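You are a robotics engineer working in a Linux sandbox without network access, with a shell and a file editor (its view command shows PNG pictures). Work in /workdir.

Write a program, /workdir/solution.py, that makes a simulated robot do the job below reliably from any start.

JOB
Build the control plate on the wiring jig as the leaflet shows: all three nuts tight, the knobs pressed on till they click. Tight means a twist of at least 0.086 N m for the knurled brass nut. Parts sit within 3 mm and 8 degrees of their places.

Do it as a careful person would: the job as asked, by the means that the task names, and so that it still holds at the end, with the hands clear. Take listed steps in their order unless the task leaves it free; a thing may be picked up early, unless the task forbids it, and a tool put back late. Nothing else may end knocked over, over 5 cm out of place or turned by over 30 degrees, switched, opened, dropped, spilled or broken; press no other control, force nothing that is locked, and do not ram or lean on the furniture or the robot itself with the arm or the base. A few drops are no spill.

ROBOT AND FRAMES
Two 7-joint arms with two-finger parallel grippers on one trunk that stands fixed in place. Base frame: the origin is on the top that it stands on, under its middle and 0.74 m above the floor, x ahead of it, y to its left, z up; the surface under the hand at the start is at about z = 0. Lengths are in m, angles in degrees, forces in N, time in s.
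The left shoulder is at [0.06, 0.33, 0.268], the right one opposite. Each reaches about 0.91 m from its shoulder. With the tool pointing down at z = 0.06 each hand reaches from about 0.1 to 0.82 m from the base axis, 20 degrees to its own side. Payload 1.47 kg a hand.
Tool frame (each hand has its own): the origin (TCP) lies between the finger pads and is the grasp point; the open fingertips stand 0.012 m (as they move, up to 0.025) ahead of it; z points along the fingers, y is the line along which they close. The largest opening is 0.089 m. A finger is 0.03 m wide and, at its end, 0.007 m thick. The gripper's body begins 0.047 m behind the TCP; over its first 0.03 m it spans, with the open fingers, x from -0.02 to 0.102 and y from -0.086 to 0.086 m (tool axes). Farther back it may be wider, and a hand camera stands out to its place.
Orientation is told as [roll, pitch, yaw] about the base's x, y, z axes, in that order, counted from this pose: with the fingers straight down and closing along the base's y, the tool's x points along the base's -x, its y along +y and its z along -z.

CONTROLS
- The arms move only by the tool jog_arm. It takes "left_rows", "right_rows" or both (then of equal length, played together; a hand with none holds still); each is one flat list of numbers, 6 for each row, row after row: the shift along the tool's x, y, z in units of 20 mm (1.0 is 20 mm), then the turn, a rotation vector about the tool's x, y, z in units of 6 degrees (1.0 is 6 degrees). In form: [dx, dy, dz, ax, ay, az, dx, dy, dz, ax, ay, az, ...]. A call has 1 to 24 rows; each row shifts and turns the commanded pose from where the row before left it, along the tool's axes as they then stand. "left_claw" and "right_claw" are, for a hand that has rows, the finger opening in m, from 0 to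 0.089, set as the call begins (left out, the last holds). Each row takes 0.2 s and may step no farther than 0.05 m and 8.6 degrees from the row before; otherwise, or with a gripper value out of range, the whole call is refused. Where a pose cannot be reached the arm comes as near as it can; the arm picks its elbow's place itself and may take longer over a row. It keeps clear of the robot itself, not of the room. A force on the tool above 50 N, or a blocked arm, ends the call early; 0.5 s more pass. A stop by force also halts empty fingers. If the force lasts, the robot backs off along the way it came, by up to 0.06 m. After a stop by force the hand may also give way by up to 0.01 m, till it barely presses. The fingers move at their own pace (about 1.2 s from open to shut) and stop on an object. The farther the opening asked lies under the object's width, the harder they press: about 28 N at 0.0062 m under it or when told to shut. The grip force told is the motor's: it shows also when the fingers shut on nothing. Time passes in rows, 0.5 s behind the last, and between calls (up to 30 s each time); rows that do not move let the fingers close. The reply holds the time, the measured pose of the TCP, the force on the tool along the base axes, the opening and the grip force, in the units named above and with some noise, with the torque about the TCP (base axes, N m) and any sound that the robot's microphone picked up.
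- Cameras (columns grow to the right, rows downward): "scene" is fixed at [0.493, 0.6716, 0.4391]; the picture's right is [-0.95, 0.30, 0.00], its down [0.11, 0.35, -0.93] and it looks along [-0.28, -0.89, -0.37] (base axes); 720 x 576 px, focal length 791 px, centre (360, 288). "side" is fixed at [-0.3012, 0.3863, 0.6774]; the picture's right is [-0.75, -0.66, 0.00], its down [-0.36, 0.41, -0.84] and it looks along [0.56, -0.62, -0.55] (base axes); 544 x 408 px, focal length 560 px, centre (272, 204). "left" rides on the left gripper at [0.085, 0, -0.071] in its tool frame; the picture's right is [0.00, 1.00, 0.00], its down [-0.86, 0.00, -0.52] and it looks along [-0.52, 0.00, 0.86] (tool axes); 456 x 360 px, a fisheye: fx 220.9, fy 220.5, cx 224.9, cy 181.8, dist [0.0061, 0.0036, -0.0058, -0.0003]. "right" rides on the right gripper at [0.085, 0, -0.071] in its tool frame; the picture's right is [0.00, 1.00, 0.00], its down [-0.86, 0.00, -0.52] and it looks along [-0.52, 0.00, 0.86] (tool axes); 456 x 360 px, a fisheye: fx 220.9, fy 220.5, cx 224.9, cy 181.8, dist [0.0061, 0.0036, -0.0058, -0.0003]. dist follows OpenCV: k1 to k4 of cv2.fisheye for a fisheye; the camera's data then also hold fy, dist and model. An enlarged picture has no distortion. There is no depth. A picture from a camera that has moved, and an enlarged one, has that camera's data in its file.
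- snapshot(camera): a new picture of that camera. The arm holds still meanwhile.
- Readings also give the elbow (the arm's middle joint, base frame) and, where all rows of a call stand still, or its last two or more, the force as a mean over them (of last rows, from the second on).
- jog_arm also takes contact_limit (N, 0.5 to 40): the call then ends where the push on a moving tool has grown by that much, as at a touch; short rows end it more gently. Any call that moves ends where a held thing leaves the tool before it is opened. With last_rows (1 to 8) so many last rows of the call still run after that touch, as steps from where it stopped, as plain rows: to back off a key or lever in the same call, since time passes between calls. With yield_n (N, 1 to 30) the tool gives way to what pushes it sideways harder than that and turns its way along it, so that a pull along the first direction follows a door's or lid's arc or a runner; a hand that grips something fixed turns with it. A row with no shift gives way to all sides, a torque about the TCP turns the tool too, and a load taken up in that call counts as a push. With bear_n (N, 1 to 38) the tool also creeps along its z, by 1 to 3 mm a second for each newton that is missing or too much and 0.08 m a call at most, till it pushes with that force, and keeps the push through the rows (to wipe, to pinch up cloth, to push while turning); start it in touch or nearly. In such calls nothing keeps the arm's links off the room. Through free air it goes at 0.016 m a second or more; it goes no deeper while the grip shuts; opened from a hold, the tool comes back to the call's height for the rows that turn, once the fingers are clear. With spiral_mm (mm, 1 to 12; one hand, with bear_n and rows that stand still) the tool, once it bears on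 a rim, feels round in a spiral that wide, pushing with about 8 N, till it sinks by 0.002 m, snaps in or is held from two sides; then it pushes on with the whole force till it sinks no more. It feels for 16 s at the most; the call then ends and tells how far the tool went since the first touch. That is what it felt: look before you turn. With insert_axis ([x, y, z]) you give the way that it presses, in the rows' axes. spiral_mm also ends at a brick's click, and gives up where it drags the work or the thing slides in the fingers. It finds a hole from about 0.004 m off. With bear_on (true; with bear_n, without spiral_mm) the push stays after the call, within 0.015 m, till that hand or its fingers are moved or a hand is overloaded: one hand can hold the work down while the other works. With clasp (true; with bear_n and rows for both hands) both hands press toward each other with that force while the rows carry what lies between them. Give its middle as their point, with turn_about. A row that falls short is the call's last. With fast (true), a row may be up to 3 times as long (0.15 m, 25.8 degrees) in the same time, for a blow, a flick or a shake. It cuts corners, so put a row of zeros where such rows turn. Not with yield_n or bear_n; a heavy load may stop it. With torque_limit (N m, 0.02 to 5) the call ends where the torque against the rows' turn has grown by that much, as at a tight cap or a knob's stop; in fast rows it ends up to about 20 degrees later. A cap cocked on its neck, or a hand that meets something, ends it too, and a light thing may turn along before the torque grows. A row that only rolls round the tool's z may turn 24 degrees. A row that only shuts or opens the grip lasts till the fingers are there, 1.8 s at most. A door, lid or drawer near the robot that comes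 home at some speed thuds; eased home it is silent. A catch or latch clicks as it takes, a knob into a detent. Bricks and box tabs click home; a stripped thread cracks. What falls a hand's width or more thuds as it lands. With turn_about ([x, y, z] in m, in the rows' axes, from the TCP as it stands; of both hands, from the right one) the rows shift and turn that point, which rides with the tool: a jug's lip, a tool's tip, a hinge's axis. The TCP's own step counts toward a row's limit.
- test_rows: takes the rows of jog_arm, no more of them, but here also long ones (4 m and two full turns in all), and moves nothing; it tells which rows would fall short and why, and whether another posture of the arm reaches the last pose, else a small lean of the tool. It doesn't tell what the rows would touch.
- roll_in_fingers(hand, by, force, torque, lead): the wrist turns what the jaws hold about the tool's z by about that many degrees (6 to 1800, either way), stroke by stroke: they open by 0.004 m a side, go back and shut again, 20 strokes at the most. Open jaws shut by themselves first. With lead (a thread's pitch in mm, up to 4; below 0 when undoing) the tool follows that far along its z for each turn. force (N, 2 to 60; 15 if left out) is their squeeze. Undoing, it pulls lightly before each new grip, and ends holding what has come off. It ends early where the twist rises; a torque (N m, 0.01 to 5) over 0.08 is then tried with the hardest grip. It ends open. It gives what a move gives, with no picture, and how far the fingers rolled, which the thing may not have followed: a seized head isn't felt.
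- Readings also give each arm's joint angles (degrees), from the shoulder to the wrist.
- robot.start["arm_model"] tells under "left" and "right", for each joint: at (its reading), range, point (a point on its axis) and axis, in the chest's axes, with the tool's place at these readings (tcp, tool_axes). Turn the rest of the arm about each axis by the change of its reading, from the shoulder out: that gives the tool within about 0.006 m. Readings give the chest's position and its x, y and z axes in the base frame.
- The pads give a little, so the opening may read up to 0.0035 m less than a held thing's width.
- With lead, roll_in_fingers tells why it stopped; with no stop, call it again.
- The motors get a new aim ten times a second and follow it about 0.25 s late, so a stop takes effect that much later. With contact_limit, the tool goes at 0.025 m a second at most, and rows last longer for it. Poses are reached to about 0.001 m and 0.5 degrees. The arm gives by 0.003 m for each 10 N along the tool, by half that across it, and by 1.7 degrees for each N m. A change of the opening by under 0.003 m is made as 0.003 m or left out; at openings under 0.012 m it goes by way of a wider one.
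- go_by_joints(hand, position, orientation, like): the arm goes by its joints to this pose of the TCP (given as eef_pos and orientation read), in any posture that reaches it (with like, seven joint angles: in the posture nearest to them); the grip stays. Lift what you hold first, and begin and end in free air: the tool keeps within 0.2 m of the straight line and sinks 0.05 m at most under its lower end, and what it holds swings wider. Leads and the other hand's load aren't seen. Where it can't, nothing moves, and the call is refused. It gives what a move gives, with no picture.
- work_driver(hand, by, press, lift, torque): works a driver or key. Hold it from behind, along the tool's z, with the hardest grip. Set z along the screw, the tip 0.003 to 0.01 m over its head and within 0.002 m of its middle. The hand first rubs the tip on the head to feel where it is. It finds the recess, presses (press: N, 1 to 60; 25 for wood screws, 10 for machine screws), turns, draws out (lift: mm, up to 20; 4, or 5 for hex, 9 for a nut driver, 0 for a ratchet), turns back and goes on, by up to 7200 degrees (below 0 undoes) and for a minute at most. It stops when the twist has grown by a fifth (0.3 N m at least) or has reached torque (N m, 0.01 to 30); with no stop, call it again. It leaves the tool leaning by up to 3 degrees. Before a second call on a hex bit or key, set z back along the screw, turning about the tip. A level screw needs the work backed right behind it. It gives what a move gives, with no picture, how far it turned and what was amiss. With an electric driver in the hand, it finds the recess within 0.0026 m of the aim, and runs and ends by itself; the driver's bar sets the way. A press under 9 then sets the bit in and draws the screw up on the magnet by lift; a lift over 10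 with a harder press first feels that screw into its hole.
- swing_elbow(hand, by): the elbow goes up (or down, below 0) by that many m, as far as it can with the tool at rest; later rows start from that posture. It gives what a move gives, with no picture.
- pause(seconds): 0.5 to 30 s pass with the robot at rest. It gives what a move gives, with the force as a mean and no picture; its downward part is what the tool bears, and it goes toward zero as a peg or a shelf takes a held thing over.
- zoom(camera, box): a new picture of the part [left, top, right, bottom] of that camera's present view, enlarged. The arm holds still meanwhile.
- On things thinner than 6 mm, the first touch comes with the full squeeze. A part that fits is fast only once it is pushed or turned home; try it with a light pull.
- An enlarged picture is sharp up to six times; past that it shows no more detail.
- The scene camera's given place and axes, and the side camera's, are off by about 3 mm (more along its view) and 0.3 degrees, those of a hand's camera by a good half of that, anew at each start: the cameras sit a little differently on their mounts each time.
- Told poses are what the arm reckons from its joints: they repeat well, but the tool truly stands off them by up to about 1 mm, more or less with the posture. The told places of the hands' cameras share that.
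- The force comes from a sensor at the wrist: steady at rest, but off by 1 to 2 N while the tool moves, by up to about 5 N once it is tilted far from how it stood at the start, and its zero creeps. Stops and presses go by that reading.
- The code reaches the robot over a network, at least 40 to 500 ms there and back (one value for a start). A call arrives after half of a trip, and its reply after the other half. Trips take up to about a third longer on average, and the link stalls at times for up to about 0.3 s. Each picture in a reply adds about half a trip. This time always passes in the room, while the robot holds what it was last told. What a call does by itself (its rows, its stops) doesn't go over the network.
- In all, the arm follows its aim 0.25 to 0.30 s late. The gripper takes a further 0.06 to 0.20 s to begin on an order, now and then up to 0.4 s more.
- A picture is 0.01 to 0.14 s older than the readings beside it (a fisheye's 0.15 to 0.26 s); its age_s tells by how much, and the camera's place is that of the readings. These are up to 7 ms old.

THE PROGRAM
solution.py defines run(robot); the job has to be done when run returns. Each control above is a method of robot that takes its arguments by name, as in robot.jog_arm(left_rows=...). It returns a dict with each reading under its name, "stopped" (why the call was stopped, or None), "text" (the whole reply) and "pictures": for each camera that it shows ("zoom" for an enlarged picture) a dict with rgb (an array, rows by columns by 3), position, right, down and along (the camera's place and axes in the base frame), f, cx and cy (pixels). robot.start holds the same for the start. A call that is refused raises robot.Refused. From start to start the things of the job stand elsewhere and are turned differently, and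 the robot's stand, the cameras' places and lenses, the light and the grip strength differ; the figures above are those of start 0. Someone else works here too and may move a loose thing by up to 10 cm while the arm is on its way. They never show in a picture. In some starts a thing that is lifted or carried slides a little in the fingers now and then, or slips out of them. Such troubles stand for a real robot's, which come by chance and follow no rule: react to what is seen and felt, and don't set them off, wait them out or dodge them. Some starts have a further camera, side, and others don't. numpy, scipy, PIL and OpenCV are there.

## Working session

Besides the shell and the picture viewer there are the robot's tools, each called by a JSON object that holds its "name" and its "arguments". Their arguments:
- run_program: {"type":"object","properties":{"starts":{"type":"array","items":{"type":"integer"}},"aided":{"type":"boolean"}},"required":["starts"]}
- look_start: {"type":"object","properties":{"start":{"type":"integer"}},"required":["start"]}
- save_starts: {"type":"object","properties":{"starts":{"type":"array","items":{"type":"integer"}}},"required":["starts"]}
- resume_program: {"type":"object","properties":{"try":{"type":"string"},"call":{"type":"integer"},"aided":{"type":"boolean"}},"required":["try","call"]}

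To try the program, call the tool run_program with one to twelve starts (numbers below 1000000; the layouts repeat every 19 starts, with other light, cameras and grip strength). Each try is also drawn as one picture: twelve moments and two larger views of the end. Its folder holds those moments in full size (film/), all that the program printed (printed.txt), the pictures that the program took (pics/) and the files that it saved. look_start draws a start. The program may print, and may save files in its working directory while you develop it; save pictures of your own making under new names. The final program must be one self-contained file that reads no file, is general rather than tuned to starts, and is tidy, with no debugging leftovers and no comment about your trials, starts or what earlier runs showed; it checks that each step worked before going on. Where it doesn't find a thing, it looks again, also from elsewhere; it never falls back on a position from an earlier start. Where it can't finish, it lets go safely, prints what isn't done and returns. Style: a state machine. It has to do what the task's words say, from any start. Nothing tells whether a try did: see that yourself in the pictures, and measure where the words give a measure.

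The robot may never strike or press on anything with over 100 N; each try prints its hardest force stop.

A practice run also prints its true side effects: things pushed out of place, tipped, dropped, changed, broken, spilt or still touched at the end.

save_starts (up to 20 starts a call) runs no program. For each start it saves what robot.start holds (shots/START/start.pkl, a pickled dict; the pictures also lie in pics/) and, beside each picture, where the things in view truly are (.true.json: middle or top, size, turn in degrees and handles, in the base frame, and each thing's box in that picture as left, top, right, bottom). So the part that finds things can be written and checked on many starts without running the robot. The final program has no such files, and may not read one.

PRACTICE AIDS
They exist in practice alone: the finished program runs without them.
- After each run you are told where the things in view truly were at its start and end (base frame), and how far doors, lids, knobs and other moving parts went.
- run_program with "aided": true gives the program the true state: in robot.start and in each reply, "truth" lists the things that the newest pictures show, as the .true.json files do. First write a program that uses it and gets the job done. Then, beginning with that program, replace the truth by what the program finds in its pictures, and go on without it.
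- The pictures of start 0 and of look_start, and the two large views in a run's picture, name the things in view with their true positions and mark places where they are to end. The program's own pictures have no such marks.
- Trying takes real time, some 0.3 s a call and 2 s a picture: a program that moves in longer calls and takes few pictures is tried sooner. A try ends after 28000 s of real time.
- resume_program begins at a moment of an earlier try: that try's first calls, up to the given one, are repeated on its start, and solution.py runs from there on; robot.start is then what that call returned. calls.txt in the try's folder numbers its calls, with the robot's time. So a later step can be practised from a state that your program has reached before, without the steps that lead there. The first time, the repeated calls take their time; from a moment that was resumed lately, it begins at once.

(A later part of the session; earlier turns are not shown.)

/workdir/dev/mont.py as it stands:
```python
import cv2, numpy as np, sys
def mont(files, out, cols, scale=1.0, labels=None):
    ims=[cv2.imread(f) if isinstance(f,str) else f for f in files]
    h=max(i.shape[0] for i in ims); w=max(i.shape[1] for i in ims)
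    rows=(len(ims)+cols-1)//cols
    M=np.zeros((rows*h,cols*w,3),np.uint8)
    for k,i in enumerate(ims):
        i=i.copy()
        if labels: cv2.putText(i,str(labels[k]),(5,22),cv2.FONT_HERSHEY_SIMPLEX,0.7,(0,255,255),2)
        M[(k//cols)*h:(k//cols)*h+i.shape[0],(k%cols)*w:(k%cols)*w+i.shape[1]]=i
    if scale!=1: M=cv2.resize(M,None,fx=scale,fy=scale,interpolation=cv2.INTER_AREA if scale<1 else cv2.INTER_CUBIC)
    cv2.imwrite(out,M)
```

View /workdir/view/m1.png

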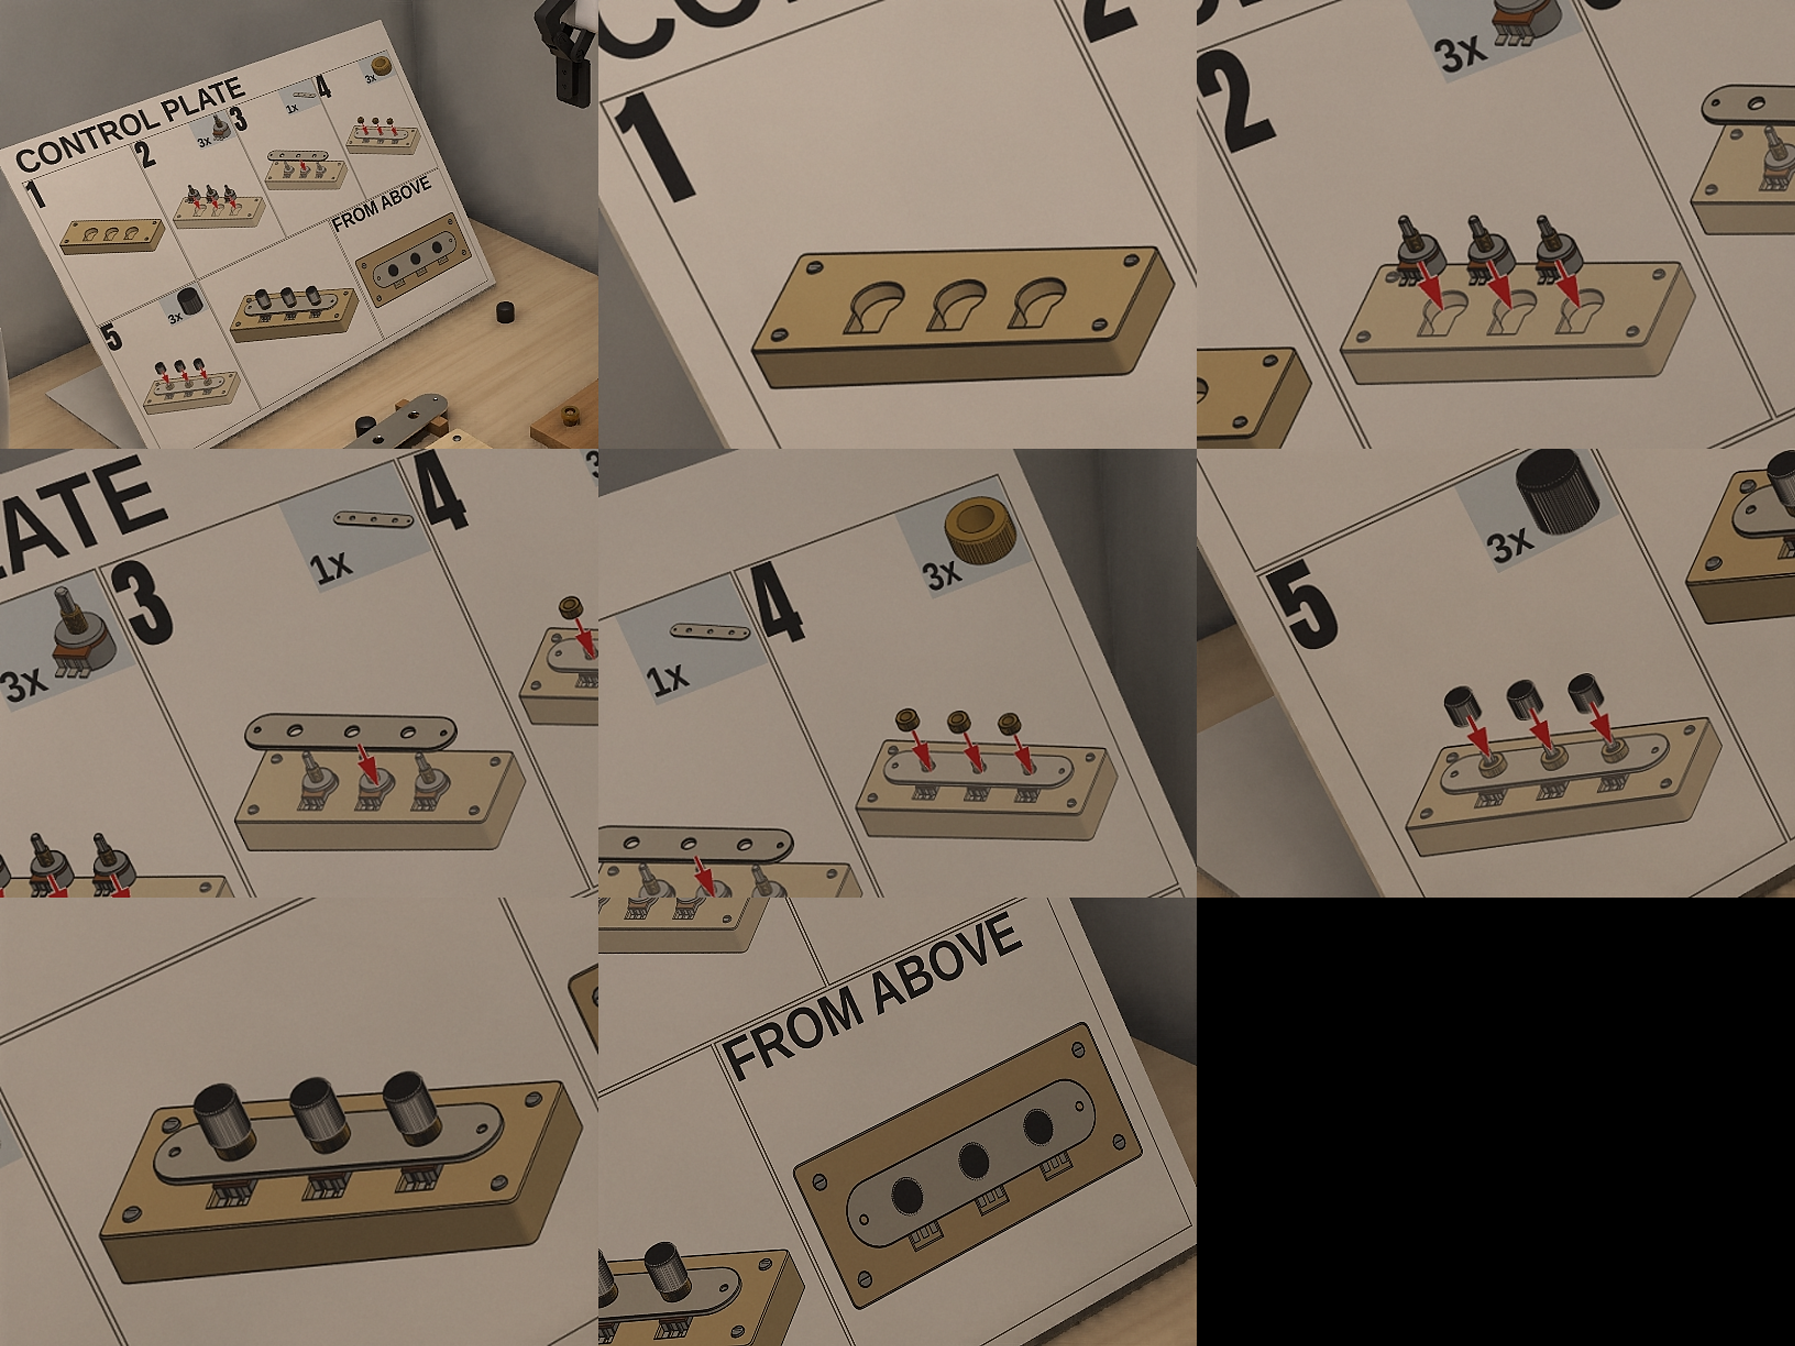

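```bash
cd /workdir; cat > dev/lib0.py <<'E'
import numpy as np, cv2
from scipy.spatial.transform import Rotation as Rot
R0=np.diag([-1.,1,-1])
def ori(rpy): return Rot.from_euler('xyz',rpy,degrees=True).as_matrix()@R0
def rpy(R): return Rot.from_matrix(R@R0).as_euler('xyz',degrees=True)
def down(yaw,tilt=0): return Rot.from_euler('z',yaw,degrees=True).as_matrix()@Rot.from_euler('y',tilt,degrees=True).as_matrix()@R0
def rows_between(p0,R0_,p1,R1,step=0.035,turn=7.5):
    w=Rot.from_matrix(R0_.T@R1).as_rotvec()
    n=max(1,int(np.ceil(np.linalg.norm(p1-p0)/step)),int(np.ceil(np.degrees(np.linalg.norm(w))/turn)))
    rows=[];R=R0_
    for i in range(n):
        rows.append(list(R.T@(p1-p0)/n/0.02)+list(np.degrees(w)/n/6))
        R=R@Rot.from_rotvec(w/n).as_matrix()
    return rows
def project(pic,P):
    P=np.asarray(P,float)
    d=P-pic['position']; x=d@pic['right']; y=d@pic['down']; z=d@pic['along']
    if pic.get('model')=='fisheye':
        r=np.hypot(x,y); t=np.arctan2(r,z); k=pic['dist']
        s=t*(1+k[0]*t**2+k[1]*t**4+k[2]*t**6+k[3]*t**8)/np.maximum(r,1e-9)
        return np.stack([pic['cx']+pic['f']*x*s,pic['cy']+pic['fy']*y*s],-1)
    return np.stack([pic['cx']+pic['f']*x/z,pic['cy']+pic['f']*y/z],-1)
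CAMR=np.array([[0,1,0],[-0.8553,0,-0.5183],[-0.5183,0,0.8553]])
class Bot:
    def __init__(s,robot): s.r=robot; s.last=robot.start; s.cam0=dict(robot.start.get('pictures',{}))
    def pose(s,h): return np.array(s.last[h+'_eef_pos']),ori(s.last[h+'_orientation'])
    def jog(s,h,rows,claw=None,**kw):
        for i in range(0,len(rows),24):
            a={h+'_rows':[float(v) for r in rows[i:i+24] for v in r]}
            if claw is not None: a[h+'_claw']=claw
            s.last=s.r.jog_arm(**a,**kw)
            if s.last['stopped']: print('STOP',s.last['stopped']); break
        return s.last
    def move(s,h,p,R,claw=None,step=0.035,**kw):
        p0,R_=s.pose(h)
        return s.jog(h,rows_between(p0,R_,np.array(p,float),R,step),claw,**kw)
    def grip(s,h,w): return s.jog(h,[[0]*6],w)
    def state(s,h):
        l=s.last; return f"{h} p={l[h+'_eef_pos']} o={l[h+'_orientation']} F={l[h+'_force']} T={l[h+'_ft_torque']} w={l[h+'_width']} g={l[h+'_finger_force']} t={l['clock']}"
    def cam(s,h):
        if h not in ('left','right'): return s.cam0[h]
        p,R=s.pose(h)
        return dict(position=p+R@[0.085,0,-0.071],right=R@CAMR[0],down=R@CAMR[1],along=R@CAMR[2],f=220.9,fy=220.5,cx=224.9,cy=181.8,dist=[0.0061,0.0036,-0.0058,-0.0003],model='fisheye')
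    def look(s,h,P,rad):
        c=s.cam(h); u=project(c,P); r=rad/np.linalg.norm(np.array(P)-c['position'])*c['f']
        return s.r.zoom(camera=h,box=[float(u[0]-r),float(u[1]-r),float(u[0]+r),float(u[1]+r)])['pictures']['zoom']
E
cat > solution.py <<'E'
import sys; sys.path.insert(0,'/workdir/dev')
from lib0 import *
def run(robot):
    b=Bot(robot); h='left'
    for i in range(2):
        b.move(h,[0.33,-0.10,0.2],down(0)); print(b.state(h))
    for i in range(2):
        b.last=robot.pause(seconds=1); print(b.state(h))
    b.jog(h,[[0]*6]); print(b.state(h))
    J=np.array([0.295,-0.075,0.02])
    robot.snapshot(camera=h)
    b.look(h,J,0.11)
    for yaw in (0,90,180):
        R=down(yaw,31.2)
        cam=J+[0,0,0.2]
        p=cam-R@[0.085,0,-0.071]
        b.move(h,p,R); print(p,rpy(R),b.state(h))
        b.move(h,p,R); print(p,b.state(h))
        b.look(h,J,0.11)
        for dy in (-0.06,0,0.06): b.look(h,J+[0,dy,0],0.045)
    print(b.last['text'])
E
```

```text
(no output)
```

{"name": "run_program", "arguments": {"starts": [0]}}

```text
start 0: the program ran to its end; ended at 20 s after 25 calls; force stops 0; side effects: none; picture: runs/004_start0/film.png
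truly, at the start (base frame, m): control pot middle [0.162, -0.144, 0.017], turned 150.0 degrees; control pot middle [0.438, 0.035, 0.017], turned 178.0 degrees; control pot middle [0.362, 0.151, 0.017], turned 81.0 degrees; control plate middle [0.387, -0.115, 0.015], turned -85.0 degrees; knurled brass nut middle [0.18, -0.25, 0.024], turned 91.0 degrees; black dome knob middle [0.416, -0.124, 0.009], turned -134.0 degrees; knurled brass nut middle [0.229, -0.249, 0.024], turned 91.0 degrees; black dome knob middle [0.46, -0.348, 0.009], turned -23.0 degrees; knurled brass nut middle [0.279, -0.249, 0.024], turned 91.0 degrees; black dome knob middle [0.18, -0.089, 0.009], turned 29.0 degrees; control plate leaflet middle [0.603, -0.174, 0.133], turned -88.0 degrees; plate rest middle [0.387, -0.115, 0.007], turned -85.0 degrees; knob board middle [0.23, -0.277, 0.013], turned -89.0 degrees; pole piece middle [0.394, 0.296, 0.021], turned -90.0 degrees; pole piece middle [0.362, 0.296, 0.021], turned -90.0 degrees; pole piece middle [0.33, 0.296, 0.021], turned -90.0 degrees
truly, at the end (base frame, m): control pot middle [0.162, -0.144, 0.017], turned 150.0 degrees; control pot middle [0.438, 0.035, 0.017], turned 178.0 degrees; control pot middle [0.362, 0.151, 0.017], turned 81.0 degrees; control plate middle [0.387, -0.115, 0.015], turned -85.0 degrees; knurled brass nut middle [0.18, -0.25, 0.024], turned 91.0 degrees; black dome knob middle [0.416, -0.124, 0.009], turned -134.0 degrees; knurled brass nut middle [0.229, -0.249, 0.024], turned 91.0 degrees; black dome knob middle [0.46, -0.348, 0.009], turned -23.0 degrees; knurled brass nut middle [0.279, -0.249, 0.024], turned 91.0 degrees; black dome knob middle [0.18, -0.089, 0.009], turned 29.0 degrees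; plate rest middle [0.387, -0.115, 0.007], turned -85.0 degrees; knob board middle [0.23, -0.277, 0.013], turned -89.0 degrees; control plate leaflet middle [0.603, -0.174, 0.133], turned -88.0 degrees; pole piece middle [0.266, 0.296, 0.021], turned -90.0 degrees; pole piece middle [0.298, 0.296, 0.021], turned -90.0 degrees; pole piece middle [0.33, 0.296, 0.021], turned -90.0 degrees
left p=[0.3304, -0.0995, 0.1996] o=[0.1, -0.1, 0.1] F=[-0.2, -0.3, 0.1] T=[0.05, -0.04, 0.0] w=0.0889 g=0.0 t=1.6
left p=[0.3298, -0.1006, 0.2006] o=[0.0, 0.0, 0.0] F=[-0.1, -0.4, 0.1] T=[0.06, -0.01, 0.0] w=0.0889 g=0.1 t=2.5
left p=[0.3299, -0.1005, 0.2006] o=[0.0, 0.0, 0.0] F=[0.0, -0.3, 0.1] T=[0.05, 0.0, -0.01] w=0.0889 g=0.1 t=4.2
left p=[0.3299, -0.1005, 0.2006] o=[0.0, 0.0, 0.0] F=[0.0, -0.3, 0.2] T=[0.05, 0.0, -0.01] w=0.0889 g=0.1 t=5.8
left p=[0.3299, -0.1005, 0.2006] o=[0.0, 0.0, 0.0] F=[-0.1, -0.3, 0.2] T=[0.06, -0.01, 0.0] w=0.0889 g=0.0 t=6.7
[ 0.33092604 -0.075       0.11523684] [ 0.  31.2  0. ] left p=[0.3308, -0.0751, 0.1155] o=[-0.2, 31.2, -0.3] F=[0.1, -0.1, -0.1] T=[0.02, 0.01, 0.0] w=0.0889 g=0.1 t=8.8
[ 0.33092604 -0.075       0.11523684] left p=[0.3308, -0.0748, 0.1153] o=[-0.1, 31.1, -0.2] F=[0.0, -0.1, -0.1] T=[0.01, 0.01, -0.01] w=0.0889 g=0.1 t=9.7
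[ 0.295      -0.03907396  0.11523684] [ 0.  31.2 90. ] left p=[0.295, -0.0391, 0.1144] o=[0.4, 31.1, 90.4] F=[-0.3, -0.2, -0.2] T=[0.02, -0.03, 0.01] w=0.0889 g=0.1 t=13.8
[ 0.295      -0.03907396  0.11523684] left p=[0.2948, -0.0391, 0.1157] o=[-0.3, 31.2, 89.9] F=[0.0, -0.5, 0.1] T=[0.09, 0.02, -0.01] w=0.0889 g=0.1 t=14.6
[ 0.25907396 -0.075       0.11523684] [  0.   31.2 180. ] left p=[0.2594, -0.0753, 0.1148] o=[0.0, 31.1, -179.6] F=[-0.2, -0.3, 0.1] T=[0.05, -0.01, 0.04] w=0.0889 g=0.1 t=18.7
[ 0.25907396 -0.075       0.11523684] left p=[0.2593, -0.0754, 0.1161] o=[0.0, 31.1, 179.7] F=[-0.1, -0.5, 0.3] T=[0.06, 0.01, 0.04] w=0.0889 g=0.1 t=19.6
clock: 19.6
left_eef_pos: [0.2593, -0.0754, 0.1161]
left_orientation: [0.0, 31.1, 179.7]
left_force: [-0.1, -0.5, 0.3]
left_ft_torque: [0.06, 0.01, 0.04]
left_width: 0.0889
left_finger_force: 0.1
left_joint angles: [-19.7, -45.9, 95.2, 139.2, 29.1, 32.2, 55.7]
left_elbow: [-0.124, 0.2091, 0.4692]
right_eef_pos: [0.3131, -0.3408, 0.3097]
right_orientation: [0.0, 0.0, 0.0]
right_force: [-0.1, -0.1, 0.0]
right_ft_torque: [0.02, -0.02, 0.01]
right_width: 0.0889
right_finger_force: 0.1
right_joint angles: [-65.6, -63.0, 35.3, 137.8, 31.4, 98.8, 137.5]
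right_elbow: [-0.012, -0.0979, 0.4388]
left joints allow a turn about the tool's z of: [280.0, -30.0]
chest position: [-0.0, -0.0, 0.268]
chest axes: [[1.0, 0.0, 0.0], [0.0, 1.0, 0.0], [0.0, 0.0, 1.0]]
```

```bash
cd /workdir/dev; ls ../runs/004_start0/pics/*.png | xargs -n1 basename | tr '\n' ' '; python3 -c "
from mont import *
import glob
mont(sorted(glob.glob('../runs/004_start0/pics/*_zoom.png'))[:8],'../view/m1.png',4,1)
"
```

```text
000_left.png 000_right.png 000_scene.png 000_side.png 007_left.png 008_zoom.png 011_zoom.png 012_zoom.png 013_zoom.png 014_zoom.png 018_zoom.png 019_zoom.png 020_zoom.png 021_zoom.png 025_zoom.png 026_zoom.png 027_zoom.png 028_zoom.png 
```

View /workdir/view/m1.png

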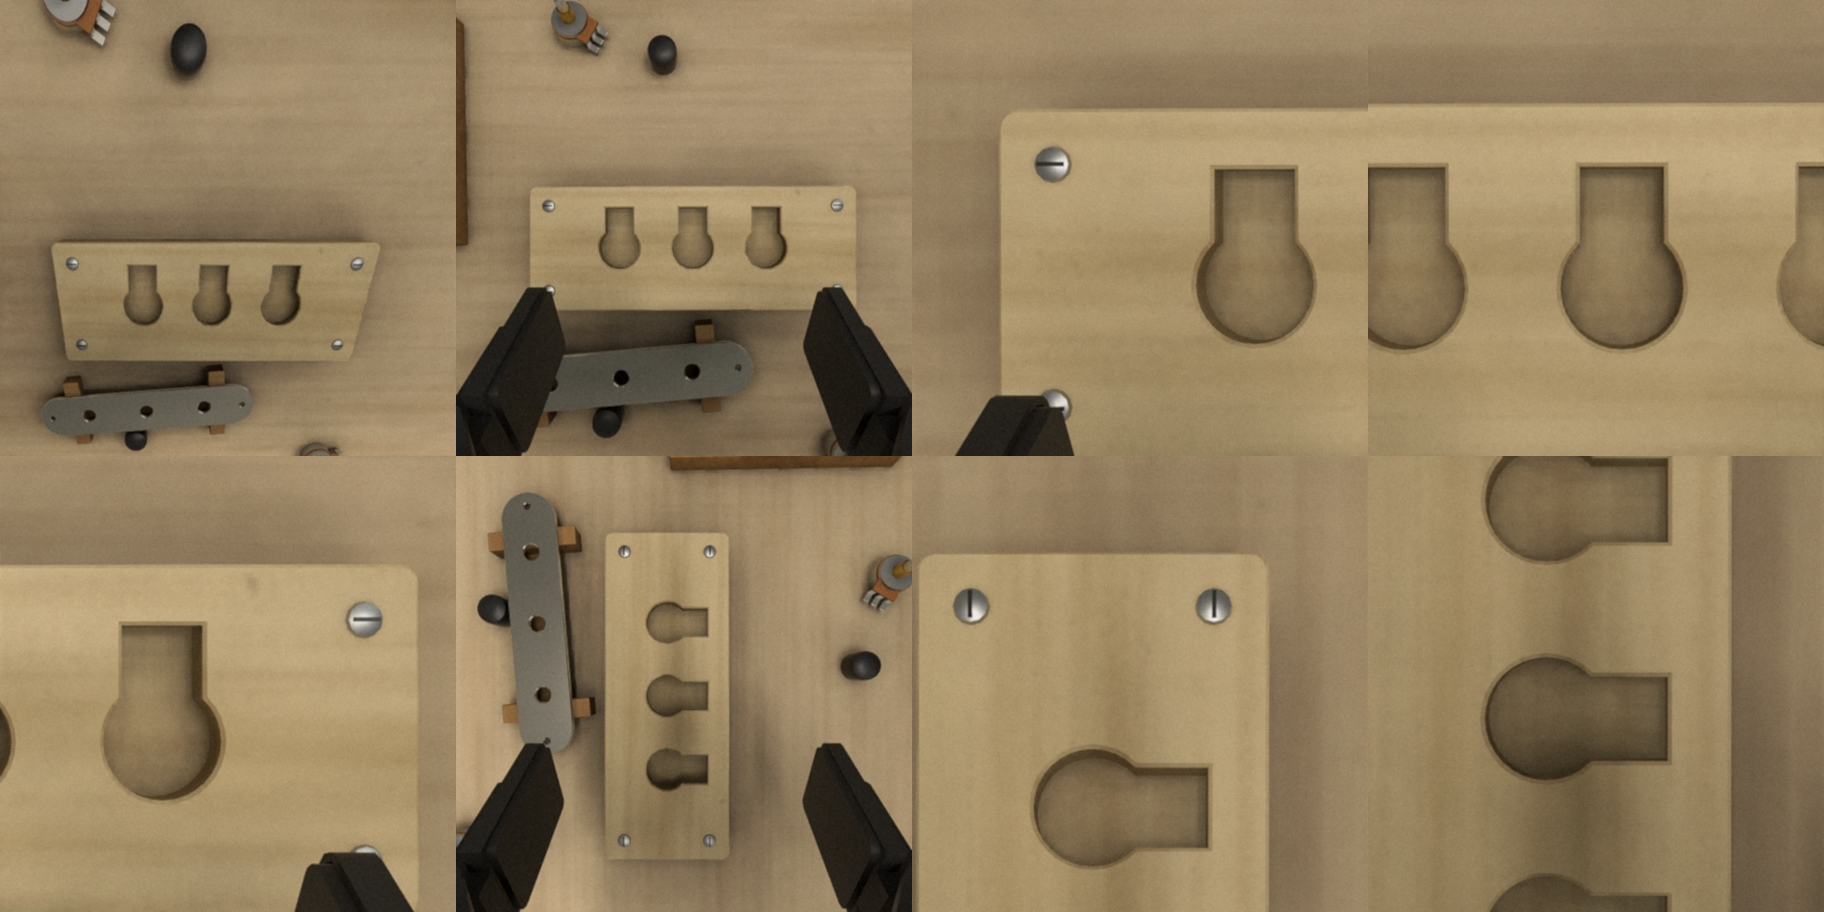

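```bash
cd /workdir; cat >> dev/lib0.py <<'E'
class Bot2(Bot):
    def __init__(s,robot):
        super().__init__(robot); s.cmd={h:s.pose(h) for h in ('left','right')}
    def sync(s,h): s.cmd[h]=s.pose(h)
    def move(s,h,p,R,claw=None,step=0.035,settle=0,**kw):
        p0,R_=s.cmd[h]; p=np.array(p,float)
        r=s.jog(h,rows_between(p0,R_,p,R,step)+[[0]*6]*settle,claw,**kw)
        s.cmd[h]=(p,R)
        if r['stopped']: s.sync(h)
        return r
    def err(s,h):
        p,R=s.pose(h); return np.round((p-s.cmd[h][0])*1000,1),np.round(np.degrees(Rot.from_matrix(R@s.cmd[h][1].T).as_rotvec()),2)
    def view(s,h,P,yaw,tilt,dist,rad):
        R=down(yaw,tilt); cam=np.array(P)-dist*(R@CAMR[2]); s.move(h,cam-R@[0.085,0,-0.071],R,settle=2); print('view',s.err(h))
        return s.look(h,P,rad)
E
cat > solution.py <<'E'
import sys; sys.path.insert(0,'/workdir/dev')
from lib0 import *
def run(robot):
    b=Bot2(robot); h='left'
    b.move(h,[0.33,0.05,0.2],down(0)); print(b.err(h))
    b.last=robot.pause(seconds=1); print(b.err(h))
    for w in (0.089,0.06,0.04,0.03,0.02,0.01,0.0):
        b.move(h,[0.26,0.09,0.05],down(0),claw=w,settle=3); b.grip(h,w);print(b.err(h))
        b.look(h,np.array([0.26,0.09,0.04]),0.06 if w>0.035 else 0.035)
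        r=b.move(h,[0.26,0.09,0.0],down(0),step=0.004,contact_limit=3); print(w,b.state(h))
        b.last=robot.pause(seconds=0.5); print('   ',b.state(h))
        if w==0: print(r['text'])
    b.move(h,[0.26,0.09,0.12],down(0),claw=0.089)
    P=[0.362,0.151,0.017]
    for yaw,tilt in ((0,0),(0,31),(0,-20),(60,0),(120,0),(170,-20),(170,31)):
        b.view(h,P,yaw,tilt,0.17,0.028)
    b.move(h,[0.26,0.0,0.16],down(90))
    P=[0.18,-0.089,0.009]
    for yaw,tilt in ((180,0),(180,31),(180,-20)):
        b.view(h,P,yaw,tilt,0.17,0.02)
    P=[0.279,-0.249,0.024]
    for yaw,tilt in ((90,0),(60,31),(0,-20)):
        b.view(h,P,yaw,tilt,0.16,0.02)
    P=[0.387,-0.115,0.015]
    for yaw,tilt in ((0,0),(0,31),(0,-20)):
        b.view(h,P,yaw,tilt,0.18,0.1)
        for dy in (-0.05,0.05): b.look(h,np.array(P)+[0,dy,0],0.045)
    J=np.array([0.305,-0.075,0.02])
    for yaw,tilt in ((0,-20),(0,0),(90,0),(180,0)):
        b.view(h,J,yaw,tilt,0.18,0.11)
        for dy in (-0.065,0,0.065): b.look(h,J+[0,dy,0],0.045)
E
```

```text
(no output)
```

{"name": "run_program", "arguments": {"starts": [0]}}

```text
start 0: the program ran to its end; ended at 113 s after 97 calls; force stops 0; side effects: none; picture: runs/005_start0/film.png
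truly, at the start (base frame, m): control pot middle [0.162, -0.144, 0.017], turned 150.0 degrees; control pot middle [0.438, 0.035, 0.017], turned 178.0 degrees; control pot middle [0.362, 0.151, 0.017], turned 81.0 degrees; control plate middle [0.387, -0.115, 0.015], turned -85.0 degrees; knurled brass nut middle [0.18, -0.25, 0.024], turned 91.0 degrees; black dome knob middle [0.416, -0.124, 0.009], turned -134.0 degrees; knurled brass nut middle [0.229, -0.249, 0.024], turned 91.0 degrees; black dome knob middle [0.46, -0.348, 0.009], turned -23.0 degrees; knurled brass nut middle [0.279, -0.249, 0.024], turned 91.0 degrees; black dome knob middle [0.18, -0.089, 0.009], turned 29.0 degrees; control plate leaflet middle [0.603, -0.174, 0.133], turned -88.0 degrees; plate rest middle [0.387, -0.115, 0.007], turned -85.0 degrees; knob board middle [0.23, -0.277, 0.013], turned -89.0 degrees; pole piece middle [0.394, 0.296, 0.021], turned -90.0 degrees; pole piece middle [0.362, 0.296, 0.021], turned -90.0 degrees; pole piece middle [0.33, 0.296, 0.021], turned -90.0 degrees
truly, at the end (base frame, m): control pot middle [0.162, -0.144, 0.017], turned 150.0 degrees; control pot middle [0.438, 0.035, 0.017], turned 178.0 degrees; control pot middle [0.362, 0.151, 0.017], turned 81.0 degrees; control plate middle [0.387, -0.115, 0.015], turned -85.0 degrees; knurled brass nut middle [0.18, -0.25, 0.024], turned 91.0 degrees; black dome knob middle [0.416, -0.124, 0.009], turned -134.0 degrees; knurled brass nut middle [0.229, -0.249, 0.024], turned 91.0 degrees; black dome knob middle [0.46, -0.348, 0.009], turned -23.0 degrees; knurled brass nut middle [0.279, -0.249, 0.024], turned 91.0 degrees; black dome knob middle [0.18, -0.089, 0.009], turned 29.0 degrees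; plate rest middle [0.387, -0.115, 0.007], turned -85.0 degrees; knob board middle [0.23, -0.277, 0.013], turned -89.0 degrees; control plate leaflet middle [0.603, -0.174, 0.133], turned -88.0 degrees; pole piece middle [0.298, 0.296, 0.021], turned -90.0 degrees; pole piece middle [0.266, 0.296, 0.021], turned -90.0 degrees; pole piece middle [0.33, 0.296, 0.021], turned -90.0 degrees
e force on the tool changed by as much as was asked; the commanded pose now lies on the row's line, as far along as the tool got
0.0 left p=[0.2599, 0.0897, 0.0246] o=[0.1, 0.0, 0.1] F=[-0.2, -0.3, 0.3] T=[0.05, -0.02, 0.0] w=0.0 g=22.6 t=46.6
    left p=[0.26, 0.0897, 0.0246] o=[0.0, 0.0, 0.1] F=[-0.2, -0.4, 0.5] T=[0.05, -0.04, 0.0] w=0.0 g=22.9 t=47.7
clock: 46.6
left_eef_pos: [0.2599, 0.0897, 0.0246]
left_orientation: [0.1, 0.0, 0.1]
left_force: [-0.2, -0.3, 0.3]
left_ft_torque: [0.05, -0.02, 0.0]
left_width: 0.0
left_finger_force: 22.6
left_joint angles: [35.1, -2.3, 15.5, 161.1, 1.7, 21.2, -130.9]
left_elbow: [0.084, 0.2961, 0.563]
right_eef_pos: [0.3131, -0.3409, 0.3097]
right_orientation: [0.0, 0.0, 0.0]
right_force: [-0.2, -0.1, 0.1]
right_ft_torque: [0.02, -0.04, 0.0]
right_width: 0.0889
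right_finger_force: 0.0
right_joint angles: [-65.6, -63.0, 35.3, 137.8, 31.4, 98.8, 137.5]
right_elbow: [-0.0121, -0.0981, 0.4391]
left joints allow a turn about the tool's z of: [40.0, -310.0]
chest position: [-0.0, -0.0, 0.268]
chest axes: [[1.0, 0.0, 0.0], [0.0, 1.0, 0.0], [0.0, 0.0, 1.0]]
stopped in row 9 (left hand): the force on the tool changed by as much as was asked; the commanded pose now lies on the row's line, as far along as the tool got
view (array([0.2, 0.4, 0.1]), array([-0.1,  0. , -0.2]))
view (array([-0.1,  0.3, -0.1]), array([-0.17,  0.  , -0.2 ]))
view (array([ 0.1, -0.1, -0.6]), array([-0.19, -0.2 , -0.17]))
view (array([0.2, 0.6, 0.2]), array([-0.29, -0.3 , -0.2 ]))
view (array([-0.3,  0.3, -0.2]), array([-0.22, -0.01, -0.3 ]))
view (array([0.7, 0.4, 0.3]), array([-0.22, -0.16, -0.23]))
view (array([-0.6,  0.2,  0.2]), array([-0.02, -0.1 , -0.3 ]))
view (array([-0.9,  0.5,  0.5]), array([0.1, 0. , 0. ]))
view (array([10. ,  0.7,  2.2]), array([0. , 8.2, 0. ]))
view (array([ 9.2,  0.6, -6.2]), array([-0.09,  8.3 ,  0.04]))
view (array([  4. ,  14.1, -16.9]), array([2.02, 9.25, 7.39]))
view (array([ -2. ,  16.4, -18.4]), array([1.68, 9.16, 7.49]))
view (array([  4.2,  11.7, -12.8]), array([1.57, 9.32, 7.47]))
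view (array([-13.5,  25.9, -27.2]), array([1.88, 9.55, 7.18]))
view (array([-15.8,  31.8, -34.5]), array([1.63, 9.26, 7.49]))
view (array([-13.9,  22.3, -22.3]), array([1.78, 9.22, 7.33]))
view (array([-16.6,  11.5,  -8.4]), array([1.78, 9.22, 7.33]))
view (array([-15.7,  14.2, -12.8]), array([1.78, 9.54, 7.19]))
view (array([-15.4,  15.8, -15.1]), array([1.91, 9.15, 7.58]))
view (array([-16.4,  16.9, -15.7]), array([1.79, 9.24, 7.39]))
```

```bash
cd /workdir; cat runs/005_start0/printed.txt | cut -c1-250
```

```text
(array([-0.5,  0. , -0.6]), array([ 0. , -0.1,  0. ]))
(array([ 0. , -0.1, -0.5]), array([0., 0., 0.]))
(array([0.2, 0.2, 0. ]), array([0., 0., 0.]))
STOP stopped in row 12 (left hand): the force on the tool changed by as much as was asked; the commanded pose now lies on the row's line, as far along as the tool got
0.089 left p=[0.2603, 0.0897, 0.0123] o=[0.0, 0.0, 0.1] F=[0.1, -0.4, 0.4] T=[0.07, -0.01, 0.01] w=0.0889 g=0.5 t=9.8
    left p=[0.2601, 0.0897, 0.0123] o=[0.0, 0.0, 0.0] F=[0.2, -0.4, 0.4] T=[0.06, -0.01, 0.0] w=0.0889 g=0.2 t=10.9
(array([-0.1,  0.1, -0.2]), array([0., 0., 0.]))
STOP stopped in row 9 (left hand): the force on the tool changed by as much as was asked; the commanded pose now lies on the row's line, as far along as the tool got
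0.06 left p=[0.2599, 0.0905, 0.0213] o=[0.0, 0.0, 0.1] F=[-0.5, 0.1, 1.5] T=[0.05, -0.05, 0.0] w=0.0601 g=0.0 t=16.2
    left p=[0.2599, 0.0903, 0.0213] o=[0.0, 0.0, 0.0] F=[-0.3, -0.1, 0.9] T=[0.07, -0.04, 0.01] w=0.0601 g=0.0 t=17.4
(array([-0.3, -0.1, -0.1]), array([0. , 0. , 0.1]))
STOP stopped in row 9 (left hand): the force on the tool changed by as much as was asked; the commanded pose now lies on the row's line, as far along as the tool got
0.04 left p=[0.2599, 0.0899, 0.0243] o=[0.0, 0.0, 0.1] F=[-0.2, 0.0, 1.0] T=[0.01, -0.04, 0.01] w=0.0402 g=0.1 t=22.3
    left p=[0.2599, 0.0898, 0.0243] o=[0.0, 0.0, 0.1] F=[0.0, 0.0, 0.6] T=[0.02, -0.02, 0.0] w=0.0402 g=0.1 t=23.5
(array([-0.1,  0. , -0.7]), array([ 0. ,  0. , -0.4]))
STOP stopped in row 9 (left hand): the force on the tool changed by as much as was asked; the commanded pose now lies on the row's line, as far along as the tool got
0.03 left p=[0.2608, 0.0897, 0.025] o=[0.0, 0.0, -0.4] F=[-0.2, -0.3, 0.6] T=[0.04, -0.07, 0.0] w=0.03 g=0.0 t=28.4
    left p=[0.2607, 0.0898, 0.025] o=[0.0, 0.0, -0.4] F=[-0.2, -0.3, 0.4] T=[0.04, -0.06, 0.0] w=0.03 g=0.0 t=29.5
(array([-0.7,  0.3,  0.4]), array([0. , 0. , 0.1]))
STOP stopped in row 9 (left hand): the force on the tool changed by as much as was asked; the commanded pose now lies on the row's line, as far along as the tool got
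0.02 left p=[0.2598, 0.09, 0.0253] o=[0.0, 0.0, 0.1] F=[-0.2, -0.3, 1.0] T=[0.05, -0.03, 0.0] w=0.0199 g=0.0 t=34.4
    left p=[0.2597, 0.09, 0.0253] o=[0.0, 0.0, 0.1] F=[-0.1, -0.4, 0.6] T=[0.07, -0.03, 0.0] w=0.0199 g=0.0 t=35.6
(array([-0.7,  0.4,  0. ]), array([0. , 0. , 0.1]))
STOP stopped in row 9 (left hand): the force on the tool changed by as much as was asked; the commanded pose now lies on the row's line, as far along as the tool got
0.01 left p=[0.2596, 0.0901, 0.0251] o=[0.0, 0.0, 0.1] F=[-0.2, -0.5, 0.7] T=[0.07, -0.02, 0.01] w=0.0097 g=0.0 t=40.5
    left p=[0.2595, 0.0902, 0.0251] o=[0.0, 0.0, 0.1] F=[-0.1, -0.4, 0.5] T=[0.06, -0.02, 0.01] w=0.0097 g=0.0 t=41.6
(array([-0.1,  0.1, -0.1]), array([0. , 0. , 0.1]))
STOP stopped in row 9 (left hand): the force on the tool changed by as much as was asked; the commanded pose now lies on the row's line, as far along as the tool got
0.0 left p=[0.2599, 0.0897, 0.0246] o=[0.1, 0.0, 0.1] F=[-0.2, -0.3, 0.3] T=[0.05, -0.02, 0.0] w=0.0 g=22.6 t=46.6
    left p=[0.26, 0.0897, 0.0246] o=[0.0, 0.0, 0.1] F=[-0.2, -0.4, 0.5] T=[0.05, -0.04, 0.0] w=0.0 g=22.9 t=47.7
clock: 46.6
left_eef_pos: [0.2599, 0.0897, 0.0246]
left_orientation: [0.1, 0.0, 0.1]
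left_force: [-0.2, -0.3, 0.3]
left_ft_torque: [0.05, -0.02, 0.0]
left_width: 0.0
left_finger_force: 22.6
left_joint angles: [35.1, -2.3, 15.5, 161.1, 1.7, 21.2, -130.9]
left_elbow: [0.084, 0.2961, 0.563]
right_eef_pos: [0.3131, -0.3409, 0.3097]
right_orientation: [0.0, 0.0, 0.0]
right_force: [-0.2, -0.1, 0.1]
right_ft_torque: [0.02, -0.04, 0.0]
right_width: 0.0889
right_finger_force: 0.0
right_joint angles: [-65.6, -63.0, 35.3, 137.8, 31.4, 98.8, 137.5]
right_elbow: [-0.0121, -0.0981, 0.4391]
left joints allow a turn about the tool's z of: [40.0, -310.0]
chest position: [-0.0, -0.0, 0.268]
chest axes: [[1.0, 0.0, 0.0], [0.0, 1.0, 0.0], [0.0, 0.0, 1.0]]
stopped in row 9 (left hand): the force on the tool changed by as much as was asked; the commanded pose now lies on the row's line, as far along as the tool got
view (array([0.2, 0.4, 0.1]), array([-0.1,  0. , -0.2]))
view (array([-0.1,  0.3, -0.1]), array([-0.17,  0.  , -0.2 ]))
view (array([ 0.1, -0.1, -0.6]), array([-0.19, -0.2 , -0.17]))
view (array([0.2, 0.6, 0.2]), array([-0.29, -0.3 , -0.2 ]))
view (array([-0.3,  0.3, -0.2]), array([-0.22, -0.01, -0.3 ]))
view (array([0.7, 0.4, 0.3]), array([-0.22, -0.16, -0.23]))
view (array([-0.6,  0.2,  0.2]), array([-0.02, -0.1 , -0.3 ]))
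view (array([-0.9,  0.5,  0.5]), array([0.1, 0. , 0. ]))
view (array([10. ,  0.7,  2.2]), array([0. , 8.2, 0. ]))
view (array([ 9.2,  0.6, -6.2]), array([-0.09,  8.3 ,  0.04]))
view (array([  4. ,  14.1, -16.9]), array([2.02, 9.25, 7.39]))
view (array([ -2. ,  16.4, -18.4]), array([1.68, 9.16, 7.49]))
view (array([  4.2,  11.7, -12.8]), array([1.57, 9.32, 7.47]))
view (array([-13.5,  25.9, -27.2]), array([1.88, 9.55, 7.18]))
view (array([-15.8,  31.8, -34.5]), array([1.63, 9.26, 7.49]))
view (array([-13.9,  22.3, -22.3]), array([1.78, 9.22, 7.33]))
view (array([-16.6,  11.5,  -8.4]), array([1.78, 9.22, 7.33]))
view (array([-15.7,  14.2, -12.8]), array([1.78, 9.54, 7.19]))
view (array([-15.4,  15.8, -15.1]), array([1.91, 9.15, 7.58]))
view (array([-16.4,  16.9, -15.7]), array([1.79, 9.24, 7.39]))
```

```bash
cd /workdir/dev; python3 -c "
from mont import *
import glob
F=sorted(glob.glob('../runs/005_start0/pics/*_zoom.png')); L=[f.split('/')[-1][:3] for f in F]; print(L)
mont(F[:4]+F[4:5]+F[7:14],'../view/m1.png',4,1,L[:5]+L[7:14])
mont(F[14:26],'../view/m2.png',4,1,L[14:26])
"
```

```text
['006', '012', '018', '024', '030', '036', '042', '048', '051', '053', '056', '058', '061', '063', '067', '070', '072', '075', '077', '080', '082', '083', '084', '087', '088', '089', '091', '092', '093', '096', '097', '098', '099', '101', '102', '103', '104', '107', '108', '109', '110', '112', '113', '114', '115']
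```

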